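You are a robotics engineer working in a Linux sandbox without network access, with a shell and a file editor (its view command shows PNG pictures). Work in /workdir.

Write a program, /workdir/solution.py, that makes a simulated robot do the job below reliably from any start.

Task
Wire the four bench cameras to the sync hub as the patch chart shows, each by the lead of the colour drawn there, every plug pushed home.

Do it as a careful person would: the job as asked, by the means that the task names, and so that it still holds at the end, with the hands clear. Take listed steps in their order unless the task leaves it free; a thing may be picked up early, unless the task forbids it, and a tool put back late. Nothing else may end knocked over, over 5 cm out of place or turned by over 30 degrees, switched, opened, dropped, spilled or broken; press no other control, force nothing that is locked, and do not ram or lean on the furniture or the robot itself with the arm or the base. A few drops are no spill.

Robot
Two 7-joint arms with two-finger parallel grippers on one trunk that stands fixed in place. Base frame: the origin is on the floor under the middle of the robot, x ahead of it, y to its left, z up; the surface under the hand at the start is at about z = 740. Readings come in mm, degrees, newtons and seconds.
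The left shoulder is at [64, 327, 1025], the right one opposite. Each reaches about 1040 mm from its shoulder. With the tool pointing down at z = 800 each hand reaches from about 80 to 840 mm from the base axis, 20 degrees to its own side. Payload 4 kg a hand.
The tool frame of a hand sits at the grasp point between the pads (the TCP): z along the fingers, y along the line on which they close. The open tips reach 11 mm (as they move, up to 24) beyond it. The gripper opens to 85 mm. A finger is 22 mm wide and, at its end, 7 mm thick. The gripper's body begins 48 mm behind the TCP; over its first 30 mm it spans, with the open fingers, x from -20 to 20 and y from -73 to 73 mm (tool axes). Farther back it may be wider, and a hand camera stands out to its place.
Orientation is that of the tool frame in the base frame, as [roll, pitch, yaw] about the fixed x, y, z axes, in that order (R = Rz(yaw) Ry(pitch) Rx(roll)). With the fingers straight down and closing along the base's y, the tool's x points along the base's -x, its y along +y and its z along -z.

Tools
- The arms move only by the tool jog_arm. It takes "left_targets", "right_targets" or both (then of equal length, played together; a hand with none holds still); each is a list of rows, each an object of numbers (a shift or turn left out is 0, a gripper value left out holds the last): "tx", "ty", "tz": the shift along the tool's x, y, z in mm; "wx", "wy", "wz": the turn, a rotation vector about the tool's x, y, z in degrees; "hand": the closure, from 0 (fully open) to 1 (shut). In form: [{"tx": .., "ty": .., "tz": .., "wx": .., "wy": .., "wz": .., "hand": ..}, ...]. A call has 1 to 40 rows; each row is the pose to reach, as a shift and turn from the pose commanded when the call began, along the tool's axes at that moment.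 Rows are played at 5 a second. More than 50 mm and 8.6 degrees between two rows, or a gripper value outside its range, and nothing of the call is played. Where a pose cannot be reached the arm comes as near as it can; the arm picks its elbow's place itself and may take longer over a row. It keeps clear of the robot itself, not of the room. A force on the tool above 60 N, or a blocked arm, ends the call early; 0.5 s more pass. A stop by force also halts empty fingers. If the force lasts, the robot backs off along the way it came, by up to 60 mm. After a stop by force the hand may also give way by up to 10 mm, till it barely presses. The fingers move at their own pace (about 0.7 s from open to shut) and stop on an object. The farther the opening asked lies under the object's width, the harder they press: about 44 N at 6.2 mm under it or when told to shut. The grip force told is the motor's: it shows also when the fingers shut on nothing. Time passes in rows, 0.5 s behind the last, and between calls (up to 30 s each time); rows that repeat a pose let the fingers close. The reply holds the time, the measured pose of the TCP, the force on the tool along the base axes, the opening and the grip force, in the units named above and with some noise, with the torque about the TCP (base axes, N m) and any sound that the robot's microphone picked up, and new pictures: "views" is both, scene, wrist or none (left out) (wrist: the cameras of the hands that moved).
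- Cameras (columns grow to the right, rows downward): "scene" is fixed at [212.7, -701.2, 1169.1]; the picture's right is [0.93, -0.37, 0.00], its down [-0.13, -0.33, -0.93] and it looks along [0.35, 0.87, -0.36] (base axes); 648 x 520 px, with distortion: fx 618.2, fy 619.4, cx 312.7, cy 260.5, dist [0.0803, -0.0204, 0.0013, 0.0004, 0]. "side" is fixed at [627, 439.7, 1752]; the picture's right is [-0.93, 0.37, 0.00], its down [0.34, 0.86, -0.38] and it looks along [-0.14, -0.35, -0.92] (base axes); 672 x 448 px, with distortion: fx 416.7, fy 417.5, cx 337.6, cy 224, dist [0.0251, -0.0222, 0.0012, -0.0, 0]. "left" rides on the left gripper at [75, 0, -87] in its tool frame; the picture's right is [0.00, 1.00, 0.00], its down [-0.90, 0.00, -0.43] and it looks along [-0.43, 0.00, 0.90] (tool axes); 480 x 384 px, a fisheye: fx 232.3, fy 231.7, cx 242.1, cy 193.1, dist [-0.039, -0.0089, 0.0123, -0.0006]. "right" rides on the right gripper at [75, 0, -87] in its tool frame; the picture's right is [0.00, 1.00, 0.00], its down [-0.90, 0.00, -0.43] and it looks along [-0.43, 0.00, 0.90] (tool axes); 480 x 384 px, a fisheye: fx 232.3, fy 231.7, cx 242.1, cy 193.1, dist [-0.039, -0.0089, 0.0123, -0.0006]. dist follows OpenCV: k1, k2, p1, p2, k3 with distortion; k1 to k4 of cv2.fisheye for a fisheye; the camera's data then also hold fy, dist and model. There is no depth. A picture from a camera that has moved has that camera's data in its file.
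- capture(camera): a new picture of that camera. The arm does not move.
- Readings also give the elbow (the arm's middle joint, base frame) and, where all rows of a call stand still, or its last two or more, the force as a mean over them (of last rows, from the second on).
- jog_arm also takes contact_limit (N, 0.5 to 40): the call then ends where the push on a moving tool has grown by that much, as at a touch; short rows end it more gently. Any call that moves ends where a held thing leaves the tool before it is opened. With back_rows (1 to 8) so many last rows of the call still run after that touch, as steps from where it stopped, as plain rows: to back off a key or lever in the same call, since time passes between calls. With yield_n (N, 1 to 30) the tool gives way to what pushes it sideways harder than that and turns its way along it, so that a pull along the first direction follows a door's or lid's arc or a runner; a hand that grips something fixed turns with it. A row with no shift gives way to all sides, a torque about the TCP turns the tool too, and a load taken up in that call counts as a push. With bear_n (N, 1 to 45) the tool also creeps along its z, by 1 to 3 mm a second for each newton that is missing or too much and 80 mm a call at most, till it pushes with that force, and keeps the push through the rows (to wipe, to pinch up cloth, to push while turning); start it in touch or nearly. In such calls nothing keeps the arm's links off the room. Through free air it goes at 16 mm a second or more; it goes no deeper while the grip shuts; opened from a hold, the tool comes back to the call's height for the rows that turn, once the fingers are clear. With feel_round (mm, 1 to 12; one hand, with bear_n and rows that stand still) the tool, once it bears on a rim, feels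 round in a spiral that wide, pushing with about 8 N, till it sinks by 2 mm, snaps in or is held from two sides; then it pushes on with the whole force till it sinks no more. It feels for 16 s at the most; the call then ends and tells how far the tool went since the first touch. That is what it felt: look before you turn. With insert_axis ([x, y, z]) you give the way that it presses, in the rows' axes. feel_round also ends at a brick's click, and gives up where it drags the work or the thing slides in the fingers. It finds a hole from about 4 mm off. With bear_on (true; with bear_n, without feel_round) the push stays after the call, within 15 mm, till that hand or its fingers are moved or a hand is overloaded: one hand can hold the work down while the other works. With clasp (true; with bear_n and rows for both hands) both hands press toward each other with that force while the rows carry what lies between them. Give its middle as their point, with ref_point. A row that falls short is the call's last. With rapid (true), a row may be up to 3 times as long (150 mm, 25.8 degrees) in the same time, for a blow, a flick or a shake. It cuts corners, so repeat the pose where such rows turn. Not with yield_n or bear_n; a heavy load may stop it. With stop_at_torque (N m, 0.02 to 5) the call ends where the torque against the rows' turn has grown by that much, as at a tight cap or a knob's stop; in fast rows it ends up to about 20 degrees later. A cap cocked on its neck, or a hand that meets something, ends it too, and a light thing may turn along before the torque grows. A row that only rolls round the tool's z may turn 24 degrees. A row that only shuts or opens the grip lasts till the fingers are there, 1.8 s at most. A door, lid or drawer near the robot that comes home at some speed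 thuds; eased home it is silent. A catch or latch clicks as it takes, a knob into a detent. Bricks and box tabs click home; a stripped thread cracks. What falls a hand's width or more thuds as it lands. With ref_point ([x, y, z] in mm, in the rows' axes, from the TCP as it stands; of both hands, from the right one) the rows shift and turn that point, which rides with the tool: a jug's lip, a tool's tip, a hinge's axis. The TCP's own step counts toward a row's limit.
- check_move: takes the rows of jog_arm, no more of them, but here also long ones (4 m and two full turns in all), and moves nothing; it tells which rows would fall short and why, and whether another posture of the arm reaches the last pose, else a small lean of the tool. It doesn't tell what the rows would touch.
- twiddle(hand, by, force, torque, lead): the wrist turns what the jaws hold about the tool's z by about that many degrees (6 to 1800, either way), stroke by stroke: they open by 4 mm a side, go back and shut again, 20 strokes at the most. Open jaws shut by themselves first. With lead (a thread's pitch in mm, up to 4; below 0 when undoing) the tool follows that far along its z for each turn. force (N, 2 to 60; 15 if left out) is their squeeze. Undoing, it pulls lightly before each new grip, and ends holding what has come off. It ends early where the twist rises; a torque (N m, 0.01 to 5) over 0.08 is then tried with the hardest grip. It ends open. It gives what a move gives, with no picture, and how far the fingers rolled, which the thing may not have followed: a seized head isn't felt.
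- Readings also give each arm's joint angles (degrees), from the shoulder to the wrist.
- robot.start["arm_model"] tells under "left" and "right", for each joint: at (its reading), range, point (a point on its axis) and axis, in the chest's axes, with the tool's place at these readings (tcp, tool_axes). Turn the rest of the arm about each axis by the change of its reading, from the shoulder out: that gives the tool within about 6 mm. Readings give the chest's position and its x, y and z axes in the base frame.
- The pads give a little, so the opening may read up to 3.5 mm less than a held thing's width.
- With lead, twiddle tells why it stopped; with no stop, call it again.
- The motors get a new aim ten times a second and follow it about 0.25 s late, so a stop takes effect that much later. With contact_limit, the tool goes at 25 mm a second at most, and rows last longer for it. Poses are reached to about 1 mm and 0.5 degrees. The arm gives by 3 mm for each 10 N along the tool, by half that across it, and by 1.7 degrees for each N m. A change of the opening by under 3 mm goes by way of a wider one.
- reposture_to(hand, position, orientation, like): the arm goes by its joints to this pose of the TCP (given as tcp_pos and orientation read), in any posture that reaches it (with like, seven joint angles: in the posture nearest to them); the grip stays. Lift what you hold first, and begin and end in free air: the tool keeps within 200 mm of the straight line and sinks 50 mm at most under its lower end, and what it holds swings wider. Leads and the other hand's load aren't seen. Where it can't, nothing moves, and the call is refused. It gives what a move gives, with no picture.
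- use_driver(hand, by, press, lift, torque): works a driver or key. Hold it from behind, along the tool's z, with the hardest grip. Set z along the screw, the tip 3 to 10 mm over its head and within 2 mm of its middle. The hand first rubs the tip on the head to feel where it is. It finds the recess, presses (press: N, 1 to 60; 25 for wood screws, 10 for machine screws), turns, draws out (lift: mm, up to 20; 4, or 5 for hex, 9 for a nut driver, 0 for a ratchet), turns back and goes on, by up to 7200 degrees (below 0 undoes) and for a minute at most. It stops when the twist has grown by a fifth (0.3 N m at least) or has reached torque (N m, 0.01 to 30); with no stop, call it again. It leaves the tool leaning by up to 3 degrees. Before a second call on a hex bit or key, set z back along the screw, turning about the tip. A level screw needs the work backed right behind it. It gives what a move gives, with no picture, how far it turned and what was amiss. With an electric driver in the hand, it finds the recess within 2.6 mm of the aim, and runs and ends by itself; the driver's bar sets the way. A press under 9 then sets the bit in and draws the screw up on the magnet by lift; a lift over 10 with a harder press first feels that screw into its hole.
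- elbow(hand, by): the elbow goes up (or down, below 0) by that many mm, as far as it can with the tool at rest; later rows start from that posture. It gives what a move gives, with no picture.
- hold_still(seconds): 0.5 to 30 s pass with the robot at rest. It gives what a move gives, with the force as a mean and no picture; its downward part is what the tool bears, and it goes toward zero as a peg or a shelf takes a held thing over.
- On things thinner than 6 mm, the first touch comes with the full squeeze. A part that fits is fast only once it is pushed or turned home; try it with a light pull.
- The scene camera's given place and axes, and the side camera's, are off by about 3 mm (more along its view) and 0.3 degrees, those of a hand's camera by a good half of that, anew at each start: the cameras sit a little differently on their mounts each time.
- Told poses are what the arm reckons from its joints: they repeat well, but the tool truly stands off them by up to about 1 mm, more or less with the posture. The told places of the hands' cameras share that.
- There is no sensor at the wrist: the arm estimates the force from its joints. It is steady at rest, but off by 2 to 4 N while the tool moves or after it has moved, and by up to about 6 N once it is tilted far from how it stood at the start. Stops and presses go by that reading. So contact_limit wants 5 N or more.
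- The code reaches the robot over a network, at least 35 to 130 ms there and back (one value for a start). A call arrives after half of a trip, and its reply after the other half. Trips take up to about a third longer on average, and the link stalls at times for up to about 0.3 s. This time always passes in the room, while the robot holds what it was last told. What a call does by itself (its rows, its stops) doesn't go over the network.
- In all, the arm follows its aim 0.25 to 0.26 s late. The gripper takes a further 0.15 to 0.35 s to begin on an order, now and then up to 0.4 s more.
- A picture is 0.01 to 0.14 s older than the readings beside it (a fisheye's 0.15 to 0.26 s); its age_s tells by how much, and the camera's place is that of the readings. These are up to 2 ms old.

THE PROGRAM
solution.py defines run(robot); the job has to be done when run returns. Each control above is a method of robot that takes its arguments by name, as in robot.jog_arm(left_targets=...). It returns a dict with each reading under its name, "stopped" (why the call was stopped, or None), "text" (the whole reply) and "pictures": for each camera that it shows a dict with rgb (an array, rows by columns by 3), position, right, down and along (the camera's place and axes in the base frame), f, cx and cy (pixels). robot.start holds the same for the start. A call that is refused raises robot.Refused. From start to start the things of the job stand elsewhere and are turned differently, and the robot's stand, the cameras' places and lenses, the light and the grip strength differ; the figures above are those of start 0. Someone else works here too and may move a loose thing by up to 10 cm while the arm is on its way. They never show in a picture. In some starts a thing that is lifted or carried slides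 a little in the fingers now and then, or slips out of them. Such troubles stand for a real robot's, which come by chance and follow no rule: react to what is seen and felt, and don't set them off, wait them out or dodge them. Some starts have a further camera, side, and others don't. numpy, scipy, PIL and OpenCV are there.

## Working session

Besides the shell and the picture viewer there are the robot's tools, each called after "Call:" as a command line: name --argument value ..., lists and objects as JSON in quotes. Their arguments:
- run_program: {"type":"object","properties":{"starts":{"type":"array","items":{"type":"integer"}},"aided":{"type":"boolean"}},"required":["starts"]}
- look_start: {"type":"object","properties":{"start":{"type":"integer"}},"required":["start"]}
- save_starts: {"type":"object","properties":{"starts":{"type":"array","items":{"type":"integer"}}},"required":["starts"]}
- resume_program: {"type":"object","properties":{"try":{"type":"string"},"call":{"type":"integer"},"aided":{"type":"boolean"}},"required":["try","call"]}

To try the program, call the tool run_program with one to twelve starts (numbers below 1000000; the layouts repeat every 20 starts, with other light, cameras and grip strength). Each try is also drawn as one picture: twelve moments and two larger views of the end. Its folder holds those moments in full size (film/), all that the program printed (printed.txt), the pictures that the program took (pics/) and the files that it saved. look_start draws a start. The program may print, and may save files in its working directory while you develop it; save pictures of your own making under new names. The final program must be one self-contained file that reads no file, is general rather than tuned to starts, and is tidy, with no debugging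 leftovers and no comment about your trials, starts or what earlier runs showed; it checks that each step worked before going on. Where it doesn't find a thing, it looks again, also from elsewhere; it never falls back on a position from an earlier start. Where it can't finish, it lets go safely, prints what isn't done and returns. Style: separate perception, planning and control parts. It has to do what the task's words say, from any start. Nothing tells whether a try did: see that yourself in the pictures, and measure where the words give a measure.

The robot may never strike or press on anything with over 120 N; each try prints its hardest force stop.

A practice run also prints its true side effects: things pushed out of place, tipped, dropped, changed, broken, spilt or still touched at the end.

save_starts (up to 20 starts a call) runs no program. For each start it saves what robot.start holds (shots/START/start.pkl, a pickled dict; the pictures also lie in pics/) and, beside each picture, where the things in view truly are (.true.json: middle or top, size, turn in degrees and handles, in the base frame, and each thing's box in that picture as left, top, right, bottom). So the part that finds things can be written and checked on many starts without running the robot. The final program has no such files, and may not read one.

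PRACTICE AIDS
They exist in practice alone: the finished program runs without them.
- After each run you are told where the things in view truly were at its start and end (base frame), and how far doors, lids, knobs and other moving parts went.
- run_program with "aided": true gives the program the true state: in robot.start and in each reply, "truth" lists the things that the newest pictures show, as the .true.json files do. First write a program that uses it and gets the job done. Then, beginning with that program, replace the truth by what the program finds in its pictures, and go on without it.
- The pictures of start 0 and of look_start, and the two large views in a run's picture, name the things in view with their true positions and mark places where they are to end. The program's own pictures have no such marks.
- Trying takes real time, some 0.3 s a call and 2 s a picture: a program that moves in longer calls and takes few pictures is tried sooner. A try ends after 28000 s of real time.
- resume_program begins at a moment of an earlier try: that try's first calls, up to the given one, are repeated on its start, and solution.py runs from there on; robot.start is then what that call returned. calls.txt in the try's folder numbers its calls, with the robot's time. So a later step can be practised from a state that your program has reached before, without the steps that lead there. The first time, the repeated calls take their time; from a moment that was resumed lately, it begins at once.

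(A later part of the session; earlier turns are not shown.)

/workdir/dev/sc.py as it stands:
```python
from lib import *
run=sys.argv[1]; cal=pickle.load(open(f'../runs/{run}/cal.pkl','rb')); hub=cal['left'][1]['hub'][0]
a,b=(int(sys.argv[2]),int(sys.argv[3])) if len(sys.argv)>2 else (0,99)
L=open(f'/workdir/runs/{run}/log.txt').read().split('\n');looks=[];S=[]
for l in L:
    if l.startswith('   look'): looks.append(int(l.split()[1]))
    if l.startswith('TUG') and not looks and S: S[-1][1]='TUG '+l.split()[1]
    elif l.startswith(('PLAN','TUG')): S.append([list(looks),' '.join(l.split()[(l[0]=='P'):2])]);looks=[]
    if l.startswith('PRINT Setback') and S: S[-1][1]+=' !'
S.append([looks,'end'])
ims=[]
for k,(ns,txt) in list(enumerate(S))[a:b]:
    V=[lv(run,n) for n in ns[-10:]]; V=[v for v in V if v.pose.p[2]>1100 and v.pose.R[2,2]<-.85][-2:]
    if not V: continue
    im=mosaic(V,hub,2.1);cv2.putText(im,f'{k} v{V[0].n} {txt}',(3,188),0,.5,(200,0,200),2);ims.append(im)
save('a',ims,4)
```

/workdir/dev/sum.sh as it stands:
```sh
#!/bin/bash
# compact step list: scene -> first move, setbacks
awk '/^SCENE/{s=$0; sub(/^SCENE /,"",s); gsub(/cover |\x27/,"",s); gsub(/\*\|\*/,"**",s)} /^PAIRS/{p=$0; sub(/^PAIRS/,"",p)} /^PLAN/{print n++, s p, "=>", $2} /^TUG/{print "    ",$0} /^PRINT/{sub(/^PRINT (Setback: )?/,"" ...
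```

Call:
run_program --starts '[206,226,201,221,204,209,229,216,218,212,217,205]'

```text
start 206: the program ran to its end; ended at 503 s after 293 calls; force stops 0; side effects: none; picture: runs/031_start206/film.png
truly, at the start (base frame, mm): yellow patch lead middle [384.0, 15.0, 743.0]; yellow plug middle [478.0, 104.0, 746.0], turned -65.0 degrees; yellow plug middle [512.0, 31.0, 746.0], turned -65.0 degrees; red patch lead middle [303.0, -239.0, 744.0]; red plug middle [426.0, -243.0, 747.0], turned -114.0 degrees; red plug middle [405.0, -338.0, 746.0], turned -118.0 degrees; green patch lead middle [311.0, 288.0, 743.0]; green plug middle [429.0, 341.0, 746.0], turned -84.0 degrees; green plug middle [438.0, 261.0, 746.0], turned -84.0 degrees; blue patch lead middle [304.0, -117.0, 744.0]; blue plug middle [401.0, -25.0, 747.0], turned -62.0 degrees; blue plug middle [428.0, -100.0, 746.0], turned -64.0 degrees; patch chart middle [775.0, 73.0, 918.0], turned -90.0 degrees
truly, at the end (base frame, mm): yellow patch lead middle [438.0, 139.0, 759.0]; yellow plug middle [547.0, 290.0, 782.0], turned -90.0 degrees; yellow plug middle [546.0, -3.0, 782.0], turned -90.0 degrees; red patch lead middle [432.0, 56.0, 757.0]; red plug middle [547.0, 170.0, 782.0], turned -90.0 degrees; red plug middle [546.0, -71.0, 782.0], turned -90.0 degrees; green patch lead middle [431.0, -89.0, 759.0]; green plug middle [547.0, 31.0, 782.0], turned -90.0 degrees; green plug middle [546.0, -210.0, 782.0], turned -90.0 degrees; blue patch lead middle [439.0, -185.0, 756.0]; blue plug middle [546.0, -38.0, 781.0], turned -88.0 degrees; blue plug middle [546.0, -330.0, 782.0], turned -90.0 degrees; patch chart middle [775.0, 73.0, 918.0], turned -90.0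 degrees
All four cameras are wired as the chart shows.

start 226: the program ran to its end; ended at 656 s after 371 calls; force stops 0; side effects: none; picture: runs/031_start226/film.png
truly, at the start (base frame, mm): yellow patch lead middle [384.0, 15.0, 743.0]; yellow plug middle [478.0, 104.0, 746.0], turned -65.0 degrees; yellow plug middle [512.0, 31.0, 746.0], turned -65.0 degrees; red patch lead middle [303.0, -239.0, 744.0]; red plug middle [426.0, -243.0, 747.0], turned -114.0 degrees; red plug middle [405.0, -338.0, 746.0], turned -118.0 degrees; green patch lead middle [311.0, 288.0, 743.0]; green plug middle [429.0, 341.0, 746.0], turned -84.0 degrees; green plug middle [438.0, 261.0, 746.0], turned -84.0 degrees; blue patch lead middle [304.0, -117.0, 744.0]; blue plug middle [401.0, -25.0, 747.0], turned -62.0 degrees; blue plug middle [428.0, -100.0, 746.0], turned -64.0 degrees; patch chart middle [775.0, 73.0, 918.0], turned -90.0 degrees
truly, at the end (base frame, mm): yellow patch lead middle [448.0, 119.0, 760.0]; yellow plug middle [547.0, 290.0, 782.0], turned -90.0 degrees; yellow plug middle [546.0, -3.0, 782.0], turned -90.0 degrees; red patch lead middle [445.0, 24.0, 761.0]; red plug middle [546.0, 170.0, 782.0], turned -91.0 degrees; red plug middle [546.0, -71.0, 782.0], turned -90.0 degrees; green patch lead middle [431.0, -89.0, 758.0]; green plug middle [547.0, 31.0, 782.0], turned -90.0 degrees; green plug middle [546.0, -210.0, 782.0], turned -90.0 degrees; blue patch lead middle [456.0, -152.0, 760.0]; blue plug middle [546.0, -37.0, 781.0], turned -90.0 degrees; blue plug middle [546.0, -330.0, 782.0], turned -90.0 degrees; patch chart middle [775.0, 73.0, 918.0], turned -90.0 degrees
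Setback: something is in the way of the left hand's fingers.
Setback: something is in the way of the left hand's fingers.
All four cameras are wired as the chart shows.

start 201: the program ran to its end; ended at 1243 s after 668 calls; force stops 0; side effects: none; picture: runs/031_start201/film.png
truly, at the start (base frame, mm): yellow patch lead middle [377.0, 61.0, 744.0]; yellow plug middle [476.0, 146.0, 746.0], turned -67.0 degrees; yellow plug middle [505.0, 73.0, 747.0], turned -70.0 degrees; red patch lead middle [374.0, -117.0, 744.0]; red plug middle [505.0, -123.0, 746.0], turned -110.0 degrees; red plug middle [474.0, -197.0, 746.0], turned -112.0 degrees; green patch lead middle [377.0, 412.0, 743.0]; green plug middle [500.0, 453.0, 746.0], turned -90.0 degrees; green plug middle [500.0, 373.0, 746.0], turned -90.0 degrees; blue patch lead middle [378.0, -4.0, 745.0]; blue plug middle [513.0, 15.0, 746.0], turned -99.0 degrees; blue plug middle [486.0, -68.0, 747.0], turned -102.0 degrees
truly, at the end (base frame, mm): yellow patch lead middle [437.0, 232.0, 757.0]; yellow plug middle [545.0, 389.0, 782.0], turned -86.0 degrees; yellow plug middle [546.0, 97.0, 782.0], turned -90.0 degrees; red patch lead middle [437.0, 133.0, 757.0]; red plug middle [545.0, 269.0, 782.0], turned -89.0 degrees; red plug middle [546.0, 29.0, 782.0], turned -90.0 degrees; green patch lead middle [350.0, 461.0, 743.0]; green plug middle [498.0, 453.0, 746.0], turned -101.0 degrees; green plug middle [438.0, 404.0, 746.0], turned -102.0 degrees; blue patch lead middle [428.0, -69.0, 756.0]; blue plug middle [340.0, 60.0, 749.0], turned 87.0 degrees; blue plug middle [543.0, -228.0, 782.0], turned -97.0 degrees
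Setback: the blue plug had rolled over.
Setback: the blue plug lies under another lead.
Setback: the blue plug had rolled over.
Setback: the blue plug had rolled over.
Setback: the blue plug had rolled over.
Setback: the blue plug had rolled over.
Setback: something is in the way of the left hand's fingers.
Setback: the blue plug had rolled over.
Setback: the left hand fell short of its goal.
Setback: something is in the way of the left hand's fingers.
Setback: the blue plug had rolled over.
Setback: the left hand fell short of its goal.
Setback: something is in the way of the left hand's fingers.
Setback: the blue plug had rolled over.
Setback: the blue plug had rolled over.
Setback: the blue plug had rolled over.
Setback: the blue plug had rolled over.
Setback: the fingers shut at 0.0 mm, not on the blue cable.
Setback: the blue plug had rolled over.
Setback: the blue plug had rolled over.
Setback: the blue plug had rolled over.
Setback: something is in the way of the right hand's fingers.
Setback: the left hand fell short of its goal.
Setback: the left hand fell short of its goal.
Setback: the left hand fell short of its goal.
Setback: the blue plug had rolled over.
Giving up: too many moves have failed.
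Not done: the green lead to port 2, the green lead to camera C, the blue lead to port 4.

start 221: the program ran to its end; ended at 672 s after 361 calls; force stops 0; side effects: none; picture: runs/031_start221/film.png
truly, at the start (base frame, mm): yellow patch lead middle [377.0, 61.0, 744.0]; yellow plug middle [476.0, 146.0, 746.0], turned -67.0 degrees; yellow plug middle [505.0, 73.0, 747.0], turned -70.0 degrees; red patch lead middle [374.0, -117.0, 744.0]; red plug middle [505.0, -123.0, 746.0], turned -110.0 degrees; red plug middle [474.0, -197.0, 746.0], turned -112.0 degrees; green patch lead middle [377.0, 412.0, 743.0]; green plug middle [500.0, 453.0, 746.0], turned -90.0 degrees; green plug middle [500.0, 373.0, 746.0], turned -90.0 degrees; blue patch lead middle [378.0, -4.0, 745.0]; blue plug middle [513.0, 15.0, 746.0], turned -99.0 degrees; blue plug middle [486.0, -68.0, 747.0], turned -102.0 degrees
truly, at the end (base frame, mm): yellow patch lead middle [438.0, 239.0, 759.0]; yellow plug middle [547.0, 390.0, 782.0], turned -90.0 degrees; yellow plug middle [547.0, 97.0, 782.0], turned -90.0 degrees; red patch lead middle [431.0, 154.0, 757.0]; red plug middle [547.0, 270.0, 782.0], turned -90.0 degrees; red plug middle [546.0, 29.0, 782.0], turned -91.0 degrees; green patch lead middle [431.0, 13.0, 759.0]; green plug middle [547.0, 131.0, 782.0], turned -90.0 degrees; green plug middle [546.0, -110.0, 782.0], turned -90.0 degrees; blue patch lead middle [440.0, -83.0, 757.0]; blue plug middle [547.0, 63.0, 782.0], turned -90.0 degrees; blue plug middle [546.0, -230.0, 782.0], turned -90.0 degrees
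Setback: the blue plug slipped out of the fingers.
All four cameras are wired as the chart shows.

start 204: the program ran to its end; ended at 530 s after 323 calls; force stops 0; side effects: none; picture: runs/031_start204/film.png
truly, at the start (base frame, mm): yellow patch lead middle [292.0, 196.0, 744.0]; yellow plug middle [410.0, 249.0, 746.0], turned -84.0 degrees; yellow plug middle [419.0, 169.0, 746.0], turned -84.0 degrees; red patch lead middle [332.0, -233.0, 743.0]; red plug middle [459.0, -211.0, 746.0], turned -98.0 degrees; red plug middle [448.0, -290.0, 746.0], turned -98.0 degrees; green patch lead middle [273.0, 305.0, 744.0]; green plug middle [381.0, 380.0, 746.0], turned -76.0 degrees; green plug middle [401.0, 297.0, 747.0], turned -73.0 degrees; blue patch lead middle [271.0, -26.0, 743.0]; blue plug middle [380.0, 43.0, 746.0], turned -75.0 degrees; blue plug middle [400.0, -34.0, 746.0], turned -75.0 degrees; patch chart middle [763.0, -2.0, 918.0], turned -75.0 degrees
truly, at the end (base frame, mm): yellow patch lead middle [399.0, 215.0, 761.0]; yellow plug middle [497.0, 390.0, 782.0], turned -89.0 degrees; yellow plug middle [497.0, 97.0, 782.0], turned -90.0 degrees; red patch lead middle [381.0, 148.0, 759.0]; red plug middle [497.0, 270.0, 782.0], turned -90.0 degrees; red plug middle [497.0, 29.0, 782.0], turned -90.0 degrees; green patch lead middle [399.0, 57.0, 762.0]; green plug middle [495.0, 132.0, 782.0], turned -92.0 degrees; green plug middle [496.0, -109.0, 781.0], turned -93.0 degrees; blue patch lead middle [390.0, -82.0, 757.0]; blue plug middle [496.0, 63.0, 782.0], turned -90.0 degrees; blue plug middle [496.0, -230.0, 782.0], turned -90.0 degrees; patch chart middle [763.0, -2.0, 918.0], turned -75.0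 degrees
Setback: the blue plug isn't where it was.
Setback: something is in the way of the right hand's fingers.
All four cameras are wired as the chart shows.

start 209: the program ran to its end; ended at 498 s after 281 calls; force stops 0; side effects: none; picture: runs/031_start209/film.png
truly, at the start (base frame, mm): yellow patch lead middle [460.0, 105.0, 743.0]; yellow plug middle [589.0, 110.0, 746.0], turned -106.0 degrees; yellow plug middle [567.0, 33.0, 746.0], turned -106.0 degrees; red patch lead middle [486.0, -136.0, 744.0]; red plug middle [613.0, -155.0, 746.0], turned -115.0 degrees; red plug middle [580.0, -227.0, 746.0], turned -116.0 degrees; green patch lead middle [537.0, 317.0, 743.0]; green plug middle [655.0, 371.0, 746.0], turned -83.0 degrees; green plug middle [664.0, 292.0, 746.0], turned -83.0 degrees; blue patch lead middle [486.0, -96.0, 744.0]; blue plug middle [602.0, -31.0, 746.0], turned -79.0 degrees; blue plug middle [613.0, -112.0, 747.0], turned -78.0 degrees
truly, at the end (base frame, mm): yellow patch lead middle [588.0, 189.0, 760.0]; yellow plug middle [697.0, 340.0, 782.0], turned -89.0 degrees; yellow plug middle [697.0, 47.0, 782.0], turned -90.0 degrees; red patch lead middle [582.0, 106.0, 757.0]; red plug middle [697.0, 219.0, 782.0], turned -90.0 degrees; red plug middle [696.0, -21.0, 782.0], turned -90.0 degrees; green patch lead middle [580.0, -39.0, 758.0]; green plug middle [696.0, 80.0, 782.0], turned -90.0 degrees; green plug middle [696.0, -160.0, 782.0], turned -90.0 degrees; blue patch lead middle [590.0, -134.0, 757.0]; blue plug middle [696.0, 12.0, 782.0], turned -90.0 degrees; blue plug middle [696.0, -280.0, 782.0], turned -90.0 degrees; patch chart middle [941.0, -26.0, 918.0], turned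 -92.0 degrees
All four cameras are wired as the chart shows.

start 229: the program ran to its end; ended at 469 s after 282 calls; force stops 0; side effects: none; picture: runs/031_start229/film.png
truly, at the start (base frame, mm): yellow patch lead middle [460.0, 105.0, 743.0]; yellow plug middle [589.0, 110.0, 746.0], turned -106.0 degrees; yellow plug middle [567.0, 33.0, 746.0], turned -106.0 degrees; red patch lead middle [486.0, -136.0, 744.0]; red plug middle [613.0, -155.0, 746.0], turned -115.0 degrees; red plug middle [580.0, -227.0, 746.0], turned -116.0 degrees; green patch lead middle [537.0, 317.0, 743.0]; green plug middle [655.0, 371.0, 746.0], turned -83.0 degrees; green plug middle [664.0, 292.0, 746.0], turned -83.0 degrees; blue patch lead middle [486.0, -96.0, 744.0]; blue plug middle [602.0, -31.0, 746.0], turned -79.0 degrees; blue plug middle [613.0, -112.0, 747.0], turned -78.0 degrees; patch chart middle [941.0, -26.0, 918.0], turned -92.0 degrees
truly, at the end (base frame, mm): yellow patch lead middle [588.0, 189.0, 760.0]; yellow plug middle [697.0, 340.0, 782.0], turned -90.0 degrees; yellow plug middle [697.0, 47.0, 782.0], turned -90.0 degrees; red patch lead middle [582.0, 105.0, 758.0]; red plug middle [696.0, 219.0, 783.0], turned -89.0 degrees; red plug middle [696.0, -21.0, 782.0], turned -90.0 degrees; green patch lead middle [581.0, -39.0, 759.0]; green plug middle [696.0, 80.0, 782.0], turned -90.0 degrees; green plug middle [696.0, -160.0, 782.0], turned -90.0 degrees; blue patch lead middle [590.0, -134.0, 757.0]; blue plug middle [696.0, 12.0, 782.0], turned -90.0 degrees; blue plug middle [696.0, -280.0, 782.0], turned -90.0 degrees; patch chart middle [941.0, -26.0, 918.0], turned -92.0 degrees
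All four cameras are wired as the chart shows.

start 216: the program ran to its end; ended at 454 s after 261 calls; force stops 0; side effects: none; picture: runs/031_start216/film.png
truly, at the start (base frame, mm): yellow patch lead middle [345.0, 40.0, 744.0]; yellow plug middle [472.0, 18.0, 746.0], turned -117.0 degrees; yellow plug middle [437.0, -53.0, 747.0], turned -121.0 degrees; red patch lead middle [328.0, -401.0, 743.0]; red plug middle [437.0, -332.0, 746.0], turned -76.0 degrees; red plug middle [457.0, -410.0, 746.0], turned -76.0 degrees; green patch lead middle [249.0, 168.0, 743.0]; green plug middle [378.0, 172.0, 746.0], turned -106.0 degrees; green plug middle [356.0, 97.0, 747.0], turned -106.0 degrees; blue patch lead middle [341.0, -87.0, 743.0]; blue plug middle [469.0, -109.0, 746.0], turned -118.0 degrees; blue plug middle [431.0, -180.0, 746.0], turned -118.0 degrees; patch chart middle [776.0, -172.0, 918.0], turned -79.0 degrees
truly, at the end (base frame, mm): yellow patch lead middle [389.0, 43.0, 757.0]; yellow plug middle [497.0, 190.0, 782.0], turned -90.0 degrees; yellow plug middle [496.0, -103.0, 782.0], turned -90.0 degrees; red patch lead middle [381.0, -53.0, 758.0]; red plug middle [497.0, 70.0, 782.0], turned -90.0 degrees; red plug middle [496.0, -171.0, 782.0], turned -90.0 degrees; green patch lead middle [381.0, -187.0, 758.0]; green plug middle [496.0, -69.0, 782.0], turned -90.0 degrees; green plug middle [496.0, -310.0, 782.0], turned -90.0 degrees; blue patch lead middle [390.0, -283.0, 757.0]; blue plug middle [496.0, -138.0, 782.0], turned -90.0 degrees; blue plug middle [496.0, -430.0, 782.0], turned -90.0 degrees
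All four cameras are wired as the chart shows.

start 218: the program ran to its end; ended at 630 s after 348 calls; force stops 0; side effects: none; picture: runs/031_start218/film.png
truly, at the start (base frame, mm): yellow patch lead middle [470.0, 37.0, 743.0]; yellow plug middle [552.0, 139.0, 746.0], turned -56.0 degrees; yellow plug middle [595.0, 72.0, 747.0], turned -60.0 degrees; red patch lead middle [475.0, -255.0, 743.0]; red plug middle [592.0, -201.0, 746.0], turned -83.0 degrees; red plug middle [602.0, -281.0, 746.0], turned -83.0 degrees; green patch lead middle [531.0, 227.0, 743.0]; green plug middle [649.0, 280.0, 746.0], turned -84.0 degrees; green plug middle [658.0, 200.0, 746.0], turned -84.0 degrees; blue patch lead middle [502.0, -5.0, 744.0]; blue plug middle [631.0, 4.0, 746.0], turned -104.0 degrees; blue plug middle [611.0, -74.0, 746.0], turned -104.0 degrees
truly, at the end (base frame, mm): yellow patch lead middle [589.0, 193.0, 757.0]; yellow plug middle [697.0, 340.0, 782.0], turned -90.0 degrees; yellow plug middle [697.0, 47.0, 782.0], turned -90.0 degrees; red patch lead middle [581.0, 97.0, 759.0]; red plug middle [697.0, 219.0, 782.0], turned -90.0 degrees; red plug middle [696.0, -21.0, 782.0], turned -90.0 degrees; green patch lead middle [581.0, -37.0, 758.0]; green plug middle [696.0, 80.0, 782.0], turned -90.0 degrees; green plug middle [696.0, -160.0, 782.0], turned -90.0 degrees; blue patch lead middle [590.0, -134.0, 757.0]; blue plug middle [697.0, 12.0, 782.0], turned -90.0 degrees; blue plug middle [696.0, -280.0, 782.0], turned -90.0 degrees
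Setback: the left hand was stopped: stopped in row 4 (left hand): the held thing left the tool; the commanded pose is now the measured one.
All four cameras are wired as the chart shows.

start 212: the program ran to its end; ended at 446 s after 262 calls; force stops 0; side effects: none; picture: runs/031_start212/film.png
truly, at the start (base frame, mm): yellow patch lead middle [420.0, 1.0, 743.0]; yellow plug middle [516.0, 84.0, 746.0], turned -68.0 degrees; yellow plug middle [552.0, 10.0, 746.0], turned -67.0 degrees; red patch lead middle [454.0, -188.0, 744.0]; red plug middle [584.0, -186.0, 746.0], turned -108.0 degrees; red plug middle [559.0, -261.0, 746.0], turned -108.0 degrees; green patch lead middle [375.0, 275.0, 741.0]; green plug middle [491.0, 332.0, 746.0], turned -82.0 degrees; green plug middle [503.0, 253.0, 746.0], turned -82.0 degrees; blue patch lead middle [427.0, -98.0, 745.0]; blue plug middle [549.0, -48.0, 747.0], turned -83.0 degrees; blue plug middle [551.0, -128.0, 747.0], turned -84.0 degrees
truly, at the end (base frame, mm): yellow patch lead middle [539.0, 193.0, 756.0]; yellow plug middle [646.0, 339.0, 781.0], turned -89.0 degrees; yellow plug middle [647.0, 47.0, 782.0], turned -90.0 degrees; red patch lead middle [531.0, 97.0, 758.0]; red plug middle [647.0, 220.0, 782.0], turned -90.0 degrees; red plug middle [646.0, -21.0, 782.0], turned -90.0 degrees; green patch lead middle [531.0, -43.0, 758.0]; green plug middle [647.0, 80.0, 782.0], turned -90.0 degrees; green plug middle [646.0, -160.0, 782.0], turned -90.0 degrees; blue patch lead middle [540.0, -133.0, 757.0]; blue plug middle [646.0, 12.0, 782.0], turned -90.0 degrees; blue plug middle [646.0, -280.0, 782.0], turned -90.0 degrees
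All four cameras are wired as the chart shows.

start 217: the program ran to its end; ended at 470 s after 280 calls; force stops 0; side effects: none; picture: runs/031_start217/film.png
truly, at the start (base frame, mm): yellow patch lead middle [390.0, 52.0, 743.0]; yellow plug middle [516.0, 83.0, 746.0], turned -94.0 degrees; yellow plug middle [510.0, 3.0, 746.0], turned -94.0 degrees; red patch lead middle [409.0, -240.0, 744.0]; red plug middle [538.0, -270.0, 746.0], turned -120.0 degrees; red plug middle [489.0, -341.0, 746.0], turned -123.0 degrees; green patch lead middle [433.0, 315.0, 743.0]; green plug middle [562.0, 299.0, 746.0], turned -115.0 degrees; green plug middle [528.0, 226.0, 746.0], turned -115.0 degrees; blue patch lead middle [378.0, -174.0, 743.0]; blue plug middle [471.0, -84.0, 746.0], turned -65.0 degrees; blue plug middle [505.0, -153.0, 747.0], turned -66.0 degrees; patch chart middle [866.0, -126.0, 918.0], turned -100.0 degrees
truly, at the end (base frame, mm): yellow patch lead middle [488.0, 89.0, 759.0]; yellow plug middle [597.0, 240.0, 782.0], turned -90.0 degrees; yellow plug middle [596.0, -53.0, 782.0], turned -90.0 degrees; red patch lead middle [482.0, 6.0, 757.0]; red plug middle [596.0, 120.0, 782.0], turned -90.0 degrees; red plug middle [596.0, -121.0, 782.0], turned -90.0 degrees; green patch lead middle [481.0, -140.0, 759.0]; green plug middle [597.0, -20.0, 782.0], turned -90.0 degrees; green plug middle [596.0, -260.0, 782.0], turned -90.0 degrees; blue patch lead middle [490.0, -234.0, 756.0]; blue plug middle [596.0, -88.0, 782.0], turned -90.0 degrees; blue plug middle [596.0, -380.0, 782.0], turned -90.0 degrees
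All four cameras are wired as the chart shows.

start 205: the program ran to its end; ended at 593 s after 335 calls; force stops 0; side effects: none; picture: runs/031_start205/film.png
truly, at the start (base frame, mm): yellow patch lead middle [320.0, -71.0, 743.0]; yellow plug middle [418.0, 14.0, 746.0], turned -67.0 degrees; yellow plug middle [449.0, -60.0, 746.0], turned -67.0 degrees; red patch lead middle [271.0, -323.0, 743.0]; red plug middle [400.0, -323.0, 746.0], turned -106.0 degrees; red plug middle [376.0, -399.0, 746.0], turned -109.0 degrees; green patch lead middle [319.0, 221.0, 743.0]; green plug middle [434.0, 281.0, 746.0], turned -80.0 degrees; green plug middle [448.0, 202.0, 746.0], turned -80.0 degrees; blue patch lead middle [306.0, -166.0, 744.0]; blue plug middle [409.0, -112.0, 747.0], turned -86.0 degrees; blue plug middle [449.0, -198.0, 746.0], turned -89.0 degrees; patch chart middle [747.0, -43.0, 918.0], turned -88.0 degrees
truly, at the end (base frame, mm): yellow patch lead middle [389.0, 93.0, 757.0]; yellow plug middle [497.0, 240.0, 782.0], turned -90.0 degrees; yellow plug middle [496.0, -53.0, 782.0], turned -90.0 degrees; red patch lead middle [381.0, -1.0, 758.0]; red plug middle [497.0, 120.0, 782.0], turned -90.0 degrees; red plug middle [496.0, -121.0, 782.0], turned -90.0 degrees; green patch lead middle [381.0, -147.0, 757.0]; green plug middle [497.0, -19.0, 782.0], turned -90.0 degrees; green plug middle [496.0, -260.0, 782.0], turned -90.0 degrees; blue patch lead middle [388.0, -231.0, 760.0]; blue plug middle [496.0, -87.0, 782.0], turned -90.0 degrees; blue plug middle [496.0, -380.0, 782.0], turned -90.0 degrees
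Setback: the green plug slipped out of the fingers.
Setback: the right hand was stopped: stopped in row 3 (right hand): the held thing left the tool; the commanded pose is now the measured one.
Setback: the right hand was stopped: stopped in row 10 (right hand): the held thing left the tool; the commanded pose is now the measured one.
All four cameras are wired as the chart shows.
```

```bash
cd /workdir; dev/sum.sh 031_start201 | cut -c1-170 | head -90; cd dev; python3 sc.py 031_start201 0 24
```

```text
0 y:-71,70,21|-42,3,21 r:-41,-204,-18|-72,-279,-21 g:-47,373,1|-46,293,1 b:-33,-62,-7|-59,-147,-11 [] yb2y rb2b => yRl>(-110,-96,-15)
1 y:-73,78,32|-100,-91,1 r:-42,-204,-18|-72,-279,-21 g:-47,373,1|-46,293,0 b:-34,-61,-3|-70,-148,-10 [] yb1b rb2b => bRr>(-110,-224,-30)
2 y:-73,78,32|-107,-96,-1 r:-43,-203,-16|-72,-279,-21 g:-47,373,1|-46,293,0 b:-34,-61,-3|-108,-224,-35 [] yb1b rb1r => bLr>(-190,-192,15)
3 y:-73,78,32|-107,-96,-1 r:-43,-203,-15|-71,-278,-14 g:-47,373,1|-46,293,0 b:-187,-192,4|-130,-197,12 [] rb2r => yRl>3
4 y:-73,66,-3|* r:-43,-203,-15|-71,-278,-15 g:-48,373,1|-47,293,0 b:-187,-192,5|-130,-197,12 [] rb2r => rLr>(-70,-64,15)
5 y:-73,66,-3|* r:-66,-55,32|-71,-278,-12 g:-47,373,1|-46,293,1 b:-185,-192,2|-129,-197,12 [] rb2r => bRr>D
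6 y:-73,66,-3|* r:-77,-62,54|-12,-288,6 g:-47,373,1|-46,293,0 b:-144,-187,28|* [rR<b1.0] rb1r => rRr>(-110,-128,0)
     TUG red ('right', (-202, -296, -68), (-251, -176, -68))
7 y:-73,66,-3|* r:-48,-63,20|-63,-287,-23 g:-47,373,1|-46,293,0 b:-97,-90,32|* [] rb1r => rRr>(-110,-160,-15)
8 y:-73,66,-2|* r:-50,-61,27|-99,-144,35 g:-47,373,1|-46,293,1 b:-104,-97,34|* [] rb1r => rLl>B
9 y:-73,67,-3|* r:*|-37,-194,-52 g:-48,373,1|-47,293,0 b:-10,-10,-6|* [] yr0r rb1r => rRr>5
     TUG blue ('right', (-80, -3, -4), (-134, -29, -4))
10 y:-72,67,-7|* r:*|-44,-195,-55 g:-48,373,1|-47,293,0 b:-18,32,26|* [] yr0r yb1y rb1r => rRr>5
     TUG blue None
11 y:-72,67,-8|* r:** g:-48,373,1|-47,293,0 b:-20,33,39|* [] yr0r yb1y rb1r => gRl>(-110,320,-15)
     TUG blue ('right', (-107, -144, -90), (-237, -144, -90))
12 y:-72,67,-8|* r:** g:-48,373,1|-47,293,0 b:-23,35,41|* [] yr0r yb1y rb1r => gRl>(-110,320,-15)
     TUG blue ('right', (-138, -120, -95), (-219, -158, -95))
13 y:-72,66,-9|* r:** g:-48,373,1|-47,293,0 b:-56,27,31|* [] yr0r yb1y rb1r => gRl>(-110,320,-15)
14 y:-72,66,-9|* r:** g:-49,371,-10|-109,322,-11 b:-55,26,27|* [] yr0r yb1y rb1r => yLl>A
15 y:** r:** g:-50,372,-10|-110,322,-11 b:-55,44,17|* [] yr1* yb1y rb1r => bLl>4
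     ! the blue plug had rolled over.
     pop
16 y:*|-246,-20,-82 r:** g:-49,371,-10|-109,321,-12 b:-174,78,69|* [bL<r0.3] yr1 yb1 rb1r => bLr>4
     ! the blue plug lies under another lead.
17 y:*|-247,-20,-82 r:** g:-49,371,-10|-109,321,-12 b:-173,84,66|* [bL<r0.0, bL<b0.3] yr1 yb1 rb1r => bLl(5,0)>4
     TUG blue ('left', (-189, 17, 92), (-157, -33, 47))
18 y:*|-246,-20,-82 r:** g:-48,372,-10|-109,321,-12 b:-117,60,45|* [] yr1 yb1 rb1r => bLl(5,0)>4
     ! the blue plug had rolled over.
19 y:*|-246,-20,-82 r:** g:-48,371,-10|-109,321,-12 b:-88,53,30|* [] yr1 yb1 rb1r => bLr(5,0)>4
     ! the blue plug had rolled over.
20 y:*|-247,-21,-82 r:** g:-48,371,-9|-109,321,-12 b:-93,50,34|* [bL<b0.3] yr1 yb1 rb1r => bLl>4
     TUG blue ('left', (-140, 12, 43), (-235, -76, 43))
21 y:*|-246,-16,-82 r:** g:-48,371,-10|-109,321,-12 b:-214,-7,-133|* [] yr1 yb1 rb1r => yRl>3
22 y:** r:** g:-49,372,-9|-109,322,-12 b:-214,-7,-133|* [] yr1y rb1r => bLr>4
     ! the blue plug had rolled over.
23 y:** r:** g:-49,372,-10|-109,322,-12 b:-212,1,-139|* [] yr1y rb1r => bLr(5,0)>4
     ! the blue plug had rolled over.
24 y:** r:** g:-49,372,-9|-109,321,-12 b:-211,6,-143|* [bL<b0.3] yr1y rb1r => bLl(15,-20)>4
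     TUG blue ('left', (-159, 24, -26), (-86, -83, 64))
     ! something is in the way of the left hand's fingers.
25 y:** r:** g:-49,371,-10|-110,321,-12 b:-217,1,-137|* [] yr1y rb1r => bLr>4
     ! the blue plug had rolled over.
26 y:** r:** g:-49,371,-10|-109,321,-12 b:-217,10,-144|* [] yr1y rb1r => bLl(15,-20)>4
     ! the left hand fell short of its goal.
27 y:** r:** g:-49,371,-10|-109,321,-12 b:-217,10,-144|* [bL<b0.3] yr1y rb1r => bLr(5,0)>4
     TUG blue ('left', (-164, 27, -26), (-91, -81, 64))
     ! something is in the way of the left hand's fingers.
28 y:** r:** g:-49,371,-10|-109,321,-11 b:-221,0,-136|* [] yr1y rb1r => bLr(5,0)>4
     ! the blue plug had rolled over.
29 y:** r:** g:-48,372,-10|-109,321,-12 b:-220,8,-144|* [] yr1y rb1r => bLl(15,-20)>4
     ! the left hand fell short of its goal.
30 y:** r:** g:-48,371,-10|-109,321,-12 b:-220,8,-144|* [bL<b0.3] yr1y rb1r => bLr>4
     TUG blue ('left', (-167, 27, -22), (-87, -75, 68))
     ! something is in the way of the left hand's fingers.
31 y:** r:** g:-49,371,-10|-109,321,-12 b:-222,-1,-135|* [] yr1y rb1r => bLr>4
     ! the blue plug had rolled over.
32 y:** r:** g:-48,371,-10|-109,321,-12 b:-221,7,-145|* [] yr1y rb1r => bLr(5,0)>4
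     ! the blue plug had rolled over.
33 y:** r:** g:-49,371,-10|-109,321,-12 b:-219,16,-150|* [bL<b0.3] yr1y rb1r => bLl(15,-20)>4
     TUG blue ('left', (-149, 14, -69), (-170, -114, -69))
34 y:** r:** g:-49,371,-9|-109,321,-12 b:-239,-49,-135|* [] yr1y rb1r => bLr>4
     ! the blue plug had rolled over.
35 y:** r:** g:-49,371,-9|-109,321,-11 b:-238,-42,-140|* [] yr1y rb1r => bLr(5,0)>4
     ! the blue plug had rolled over.
36 y:** r:** g:-49,371,-10|-109,321,-11 b:-236,-36,-144|* [bL<b0.3] yr1y rb1r => bLr>4
     TUG blue ('right', (-176, -16, -57), (-143, -66, 33))
     ! the fingers shut at 0.0 mm, not on the blue cable.
37 y:** r:** g:-49,371,-10|-109,322,-11 b:-239,-35,-142|* [] yr1y rb1r => bLr>4
     ! the blue plug had rolled over.
38 y:** r:** g:-49,371,-9|-109,321,-11 b:-235,-38,-141|* [] yr1y rb1r => bLr(5,0)>4
     ! the blue plug had rolled over.
39 y:** r:** g:-49,371,-10|-109,321,-11 b:-233,-31,-143|* [bL<b0.3] yr1y rb1r => bLr>4
     TUG blue None
     ! the blue plug had rolled over.
40 y:** r:** g:-49,371,-9|-109,321,-11 b:-231,-25,-143|* [bL<b0.6] yr1y rb1r => bLr(5,0)>4
     TUG blue ('right', (-170, -21, -49), (-131, -66, 41))
     ! something is in the way of the right hand's fingers.
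41 y:** r:** g:-49,371,-9|-109,321,-11 b:-234,-30,-153|* [] yr1y rb1r => bLl(15,-20)>4
     ! the left hand fell short of its goal.
42 y:** r:** g:-49,371,-10|-109,321,-12 b:-234,-29,-152|* [] yr1y rb1r => bLl(15,-20)>4
     ! the left hand fell short of its goal.
43 y:** r:** g:-49,371,-10|-109,321,-11 b:-234,-30,-153|* [bL<b0.3] yr1y rb1r => bLl(15,-20)>4
     TUG blue None
     ! the left hand fell short of its goal.
44 y:** r:** g:-49,371,-10|-109,321,-12 b:-234,-29,-153|* [bL<b0.6] yr1y rb1r => bLr(5,0)>4
     TUG blue None
     ! the blue plug had rolled over.
     ! Giving up: too many moves have failed.
     ! Not done: the green lead to port 2, the green lead to camera C, the blue lead to port 4.
```

View /workdir/view/a.png

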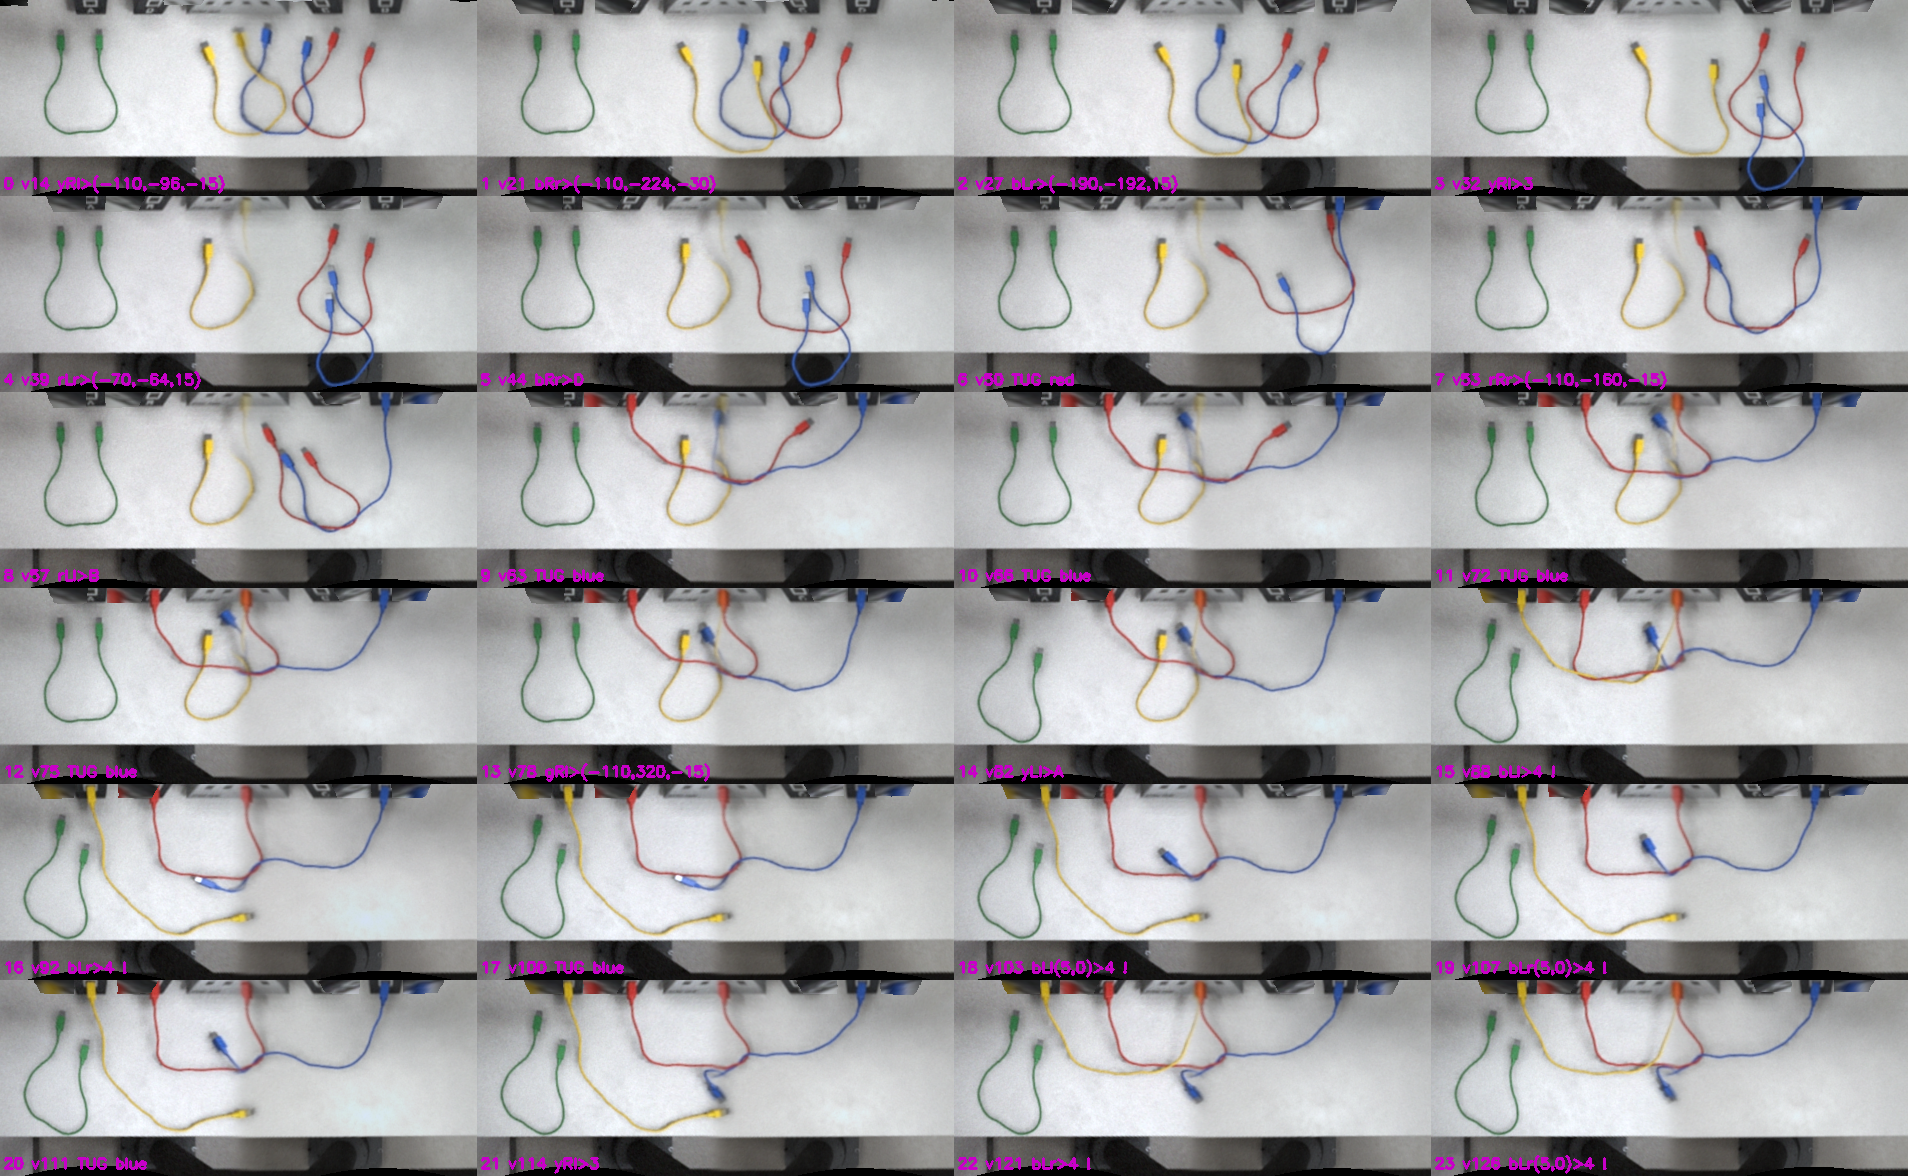

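```bash
cd /workdir; grep ^PLAN runs/031_start201/log.txt | head -10 | cut -c1-260; cat parts/63_pair.py; cat dev/rp.py
```

```text
PLAN yRl>(-110,-96,-15) bRr>(-110,-224,-30) bLr>(-190,-192,15) yRl>3 rLr>(-70,-96,15) rRr>(-110,-160,0) rLl>B rRr>5 bLr>4 bRr>D gRl>(-110,320,-15) yLl>A gRl>(-110,0,-45) gLl>2 gRr>C 39.9
PLAN bRr>(-110,-224,-30) bLr>(-190,-192,15) yRl>3 rLr>(-70,-96,15) rRr>(-110,-160,0) rLl>B rRr>5 bLr>4 bRr>D gRl>(-110,320,-15) yLl>A gRl>(-110,0,-45) gLl>2 gRr>C 37.8
PLAN bLr>(-190,-192,15) yRl>3 rLr>(-150,32,45) rRr>5 rLl>B bLr>4 bRr>D gRl>(-110,320,-15) yLl>A gRl>(-110,0,-45) gLl>2 gRr>C 35.3
PLAN yRl>3 rLr>(-70,-64,15) bRr>D rRr>(-110,-128,0) rLl>B rRl>5 bLr>4 gRl>(-110,320,-15) yLl>A gRl>(-110,0,-45) gLl>2 gRr>C 39.2
PLAN rLr>(-70,-64,15) bRr>D rRr>(-110,-128,0) rLl>B rRl>5 bLr>4 gRl>(-110,320,-15) yLl>A gRl>(-110,0,-45) gLl>2 gRr>C 37.6
PLAN bRr>D rRr>(-110,-128,0) rLl>B rRl>5 bLr>4 gRl>(-110,320,-15) yLl>A gRl>(-110,0,-45) gLl>2 gRr>C 21.7
PLAN rRr>(-110,-128,0) rLl>B rRl>5 bLr>4 gRl>(-110,320,-15) yLl>A gRl>(-110,0,-45) gLl>2 gRr>C 26.9
PLAN rRr>(-110,-160,-15) rLl>B rRr>5 bLl>4 gRl>(-110,320,-15) yLl>A gRl>(-110,0,-45) gLl>2 gRr>C 21.1
PLAN rLl>B rRr>5 bLl>4 gRl>(-110,320,-15) yLl>A gRl>(-110,0,-45) gLl>2 gRr>C 18.3
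PLAN rRr>5 bLl>4 gRl>(-150,320,-30) yLl>A gRl>(-110,0,-45) gLl>2 gRr>C 15.0


# ======================================================================================
# Planning: how two leads lie on one another
# ======================================================================================


class Pair(NamedTuple):
    """Two leads, 0 and 1, with the plugs 0, 1 and 2, 3: where along the bench these are, and the tangle.

    The tangle is Conway's fraction of the two cables. It begins as 0/1 for leads side by side and
    changes whenever a plug passes one of the other lead. upper is the lead that lies on the other,
    or BOTH once a plug has been lifted over a lead that its own cable is still tucked under.
    """

    ys: tuple
    seated: tuple = (False,) * 4
    tangle: tuple = (0, 1)
    upper: int = None

    BOTH = 2
    TOUCH = 90  # leads whose plugs are farther apart than this don't touch

    @staticmethod
    def seen(ys, seated, uppers):
        """From the upper lead at each crossing, beginning with the one farthest from the plugs."""
        left = int(sum(ys[2:]) > sum(ys[:2]))
        twists = sum((-1) ** k * (1 if upper == left else -1) for k, upper in enumerate(uppers))
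        a, b, c, d = (y + (3 - k) / 10 for k, y in enumerate(sorted(ys, reverse=True)))
        places = (a, c, b, d) if twists % 2 else (a, b, c, d)
        pair = Pair(places[2 * left:] + places[:2 * left], seated, (twists, 1), uppers[-1] if uppers else None)
        return pair.now(ys, seated)

    @property
    def crossings(self):
        """How many crossings no sliding of the cables can take out."""
        return sum(map(abs, self.tangle)) - 1

    @property
    def gap(self):
        return max(min(self.ys[:2]) - max(self.ys[2:]), min(self.ys[2:]) - max(self.ys[:2]))

    def passed(self, plug, y):
        """The other lead's plugs that a plug passes on its way to y, in that order."""
        between = [k for k in range(4) if k // 2 != plug // 2 and (self.ys[k] > self.ys[plug]) != (self.ys[k] > y)]
        return sorted(between, key=lambda k: abs(self.ys[k] - self.ys[plug]))

    def after(self, plug, y, seated, lifted=True):
        """The pair once a plug is at y; a lifted plug passes over the others, a dragged one keeps its layer."""
        (p, q), lead = self.tangle, plug // 2
        y -= (plug + 1) / 100  # no two plugs are ever exactly abreast
        rightward = 1 if y < self.ys[plug] else -1
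        over = rightward if lifted or self.upper == lead else -rightward
        passed = self.passed(plug, y)
        for k in passed:
            in_middle = sum(self.ys[other] > self.ys[k] for other in range(4) if other != plug) == 1
            ways = [(p + sign * q, q) if in_middle else (p, q - sign * p) for sign in (over, -over)]
            p, q = ways[0] if lifted else min(ways, key=lambda way: abs(way[0]) + abs(way[1]))
        pair = Pair(put(self.ys, plug, y), put(self.seated, plug, seated), (p, q), self.upper)
        if pair.gap > self.TOUCH and lifted and not pair.crossings:
            return pair._replace(upper=None)
        if self.upper == self.BOTH or (lifted and passed and self.upper == 1 - lead and not self.crossings):
            return pair._replace(upper=self.BOTH)
        if pair.crossings == 1:
            first = int(max(pair.ys[2:]) > max(pair.ys[:2]))
            return pair._replace(upper=first if p * q > 0 else 1 - first)
        return pair._replace(upper=lead) if lifted and passed else pair

    def now(self, ys, seated, lifted=None):
        """The pair with its plugs where they are found, after one of them may have been lifted."""
        pair = self
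        for plug in sorted(range(4), key=lambda k: k != lifted):
            pair = pair.after(plug, ys[plug], seated[plug], plug == lifted)
        return pair

    def snag(self, plug, y, after):
        """The cost of the loose plugs that carrying a plug to y may drag, and the seated ones it may pull out."""
        lead, passed, mate_loose = plug // 2, self.passed(plug, y), not self.seated[plug ^ 1]
        hooked, beneath = after.crossings > 1, self.upper in (1 - lead, self.BOTH) and self.crossings < 2
        laid_down, other_loose = not after.seated[plug], not all(self.seated[k] for k in range(4) if k // 2 != lead)
        rough = laid_down or other_loose or (passed and mate_loose)
        exposure = 0.2 + 2.0 * mate_loose + (4.5 if rough else 2.0 if hooked else 0.8 * bool(passed))
        pull = 1 if passed else min(max((abs(y - self.ys[plug]) - 30) / 120, 0.7 if laid_down else 0.15), 1)
        return exposure * pull * (after.crossings if hooked else beneath)


@lru_cache(maxsize=40000)
def pair_snags(pair, goals):
    """The least cost in snags of taking a pair's loose plugs to their goals by the shortest ways."""
    costs = []
    for plug, (y, goal) in enumerate(zip(pair.ys, goals)):
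        overtakes_mate = (goal < pair.ys[plug ^ 1]) != bool(plug % 2)
        changes_hands = min(y, goal) < -ZONE and max(y, goal) > ZONE
        if not pair.seated[plug] and (pair.seated[plug ^ 1] or not overtakes_mate):
            costs.append(sum(pair_step(pair, goals, plug, 0 if changes_hands else goal, not changes_hands)[1:]))
    return min(costs, default=0.0)


@lru_cache(maxsize=40000)
def pair_step(pair, goals, plug, y, seated):
    """The pair after a move, the cost in snags of that move, and that of the rest."""
    after = pair.after(plug, y, seated)
    return after, pair.snag(plug, y, after), pair_snags(after, goals)
# replay the planner on logged scenes: rp.py RUN k1 k2 ...
from fake import *
import sol_mod
def events(run):
    S=[];looks=[];up=[]
    for l in open(f'/workdir/runs/{run}/log.txt'):
        if l.startswith('   look'): looks.append(int(l.split()[1]))
        if l.startswith('UPPER'): w=l.split(); up.append((w[2],w[3],re.findall(r"'(.)'",l)))
        if l.startswith('PLAN'): S.append(dict(looks=looks,up=up,plan=l[5:].strip(),lifted=False));looks=[];up=[]
        if S and l.startswith('   advance') and 'None' not in l: S[-1]['lifted']=True
    return S
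run=sys.argv[1]; ks=[int(a) for a in sys.argv[2:]]; job=fake_job(run); job.station.look=lambda *a:None
for k,v in os.environ.items():
    if k.startswith('P_'): setattr(Planner,k[2:],eval(v))
for k,s in enumerate(events(run)[:max(ks)+1]):
    V=[lv(run,n) for n in s['looks'][-12:]]; job.views=[v for v in V if v.pose.p[2]>1100 and v.pose.R[2,2]<-.85][-2:]
    job.finds={c:job._find(c) for c in job.sockets}
    cols=[c for c in job.sockets if job.finds[c].whole]; leads=[job._lead(c) for c in cols]
    sol_mod.upper_leads=lambda v,c,b:next(([[x[0] for x in c].index(u) for u in U] for a,b_,U in s['up'] if (a,b_)==c),[])
    pairs={(i,j):job._pair(leads[i],leads[j]) for i,j in itertools.combinations(range(len(leads)),2)}
    if k in ks:
        courses=np.array([spread_over(job.finds[c].cells,COURSE_POINTS) for c in cols]); P=job.planner
        mv=P.plan(leads,courses,job._cover(leads),pairs)
        print(k,'old',re.sub(r'\([-0-9.]*,[-0-9]*\)>','>',s['plan']))
        print(k,'new',' '.join(f"{m.colour[0]}{'LR'[m.end]}{m.side[0]}>{m.socket or m.spot}".replace(' ','') for m in mv),round(P.best.cost,1))
    job.lifted=None
    if s['lifted']:
        job.lifted=([c for c in job.sockets if c[0]==s['plan'][0]][0],'LR'.index(s['plan'][1])); job.planner.times_moved[job.lifted]+=1
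```

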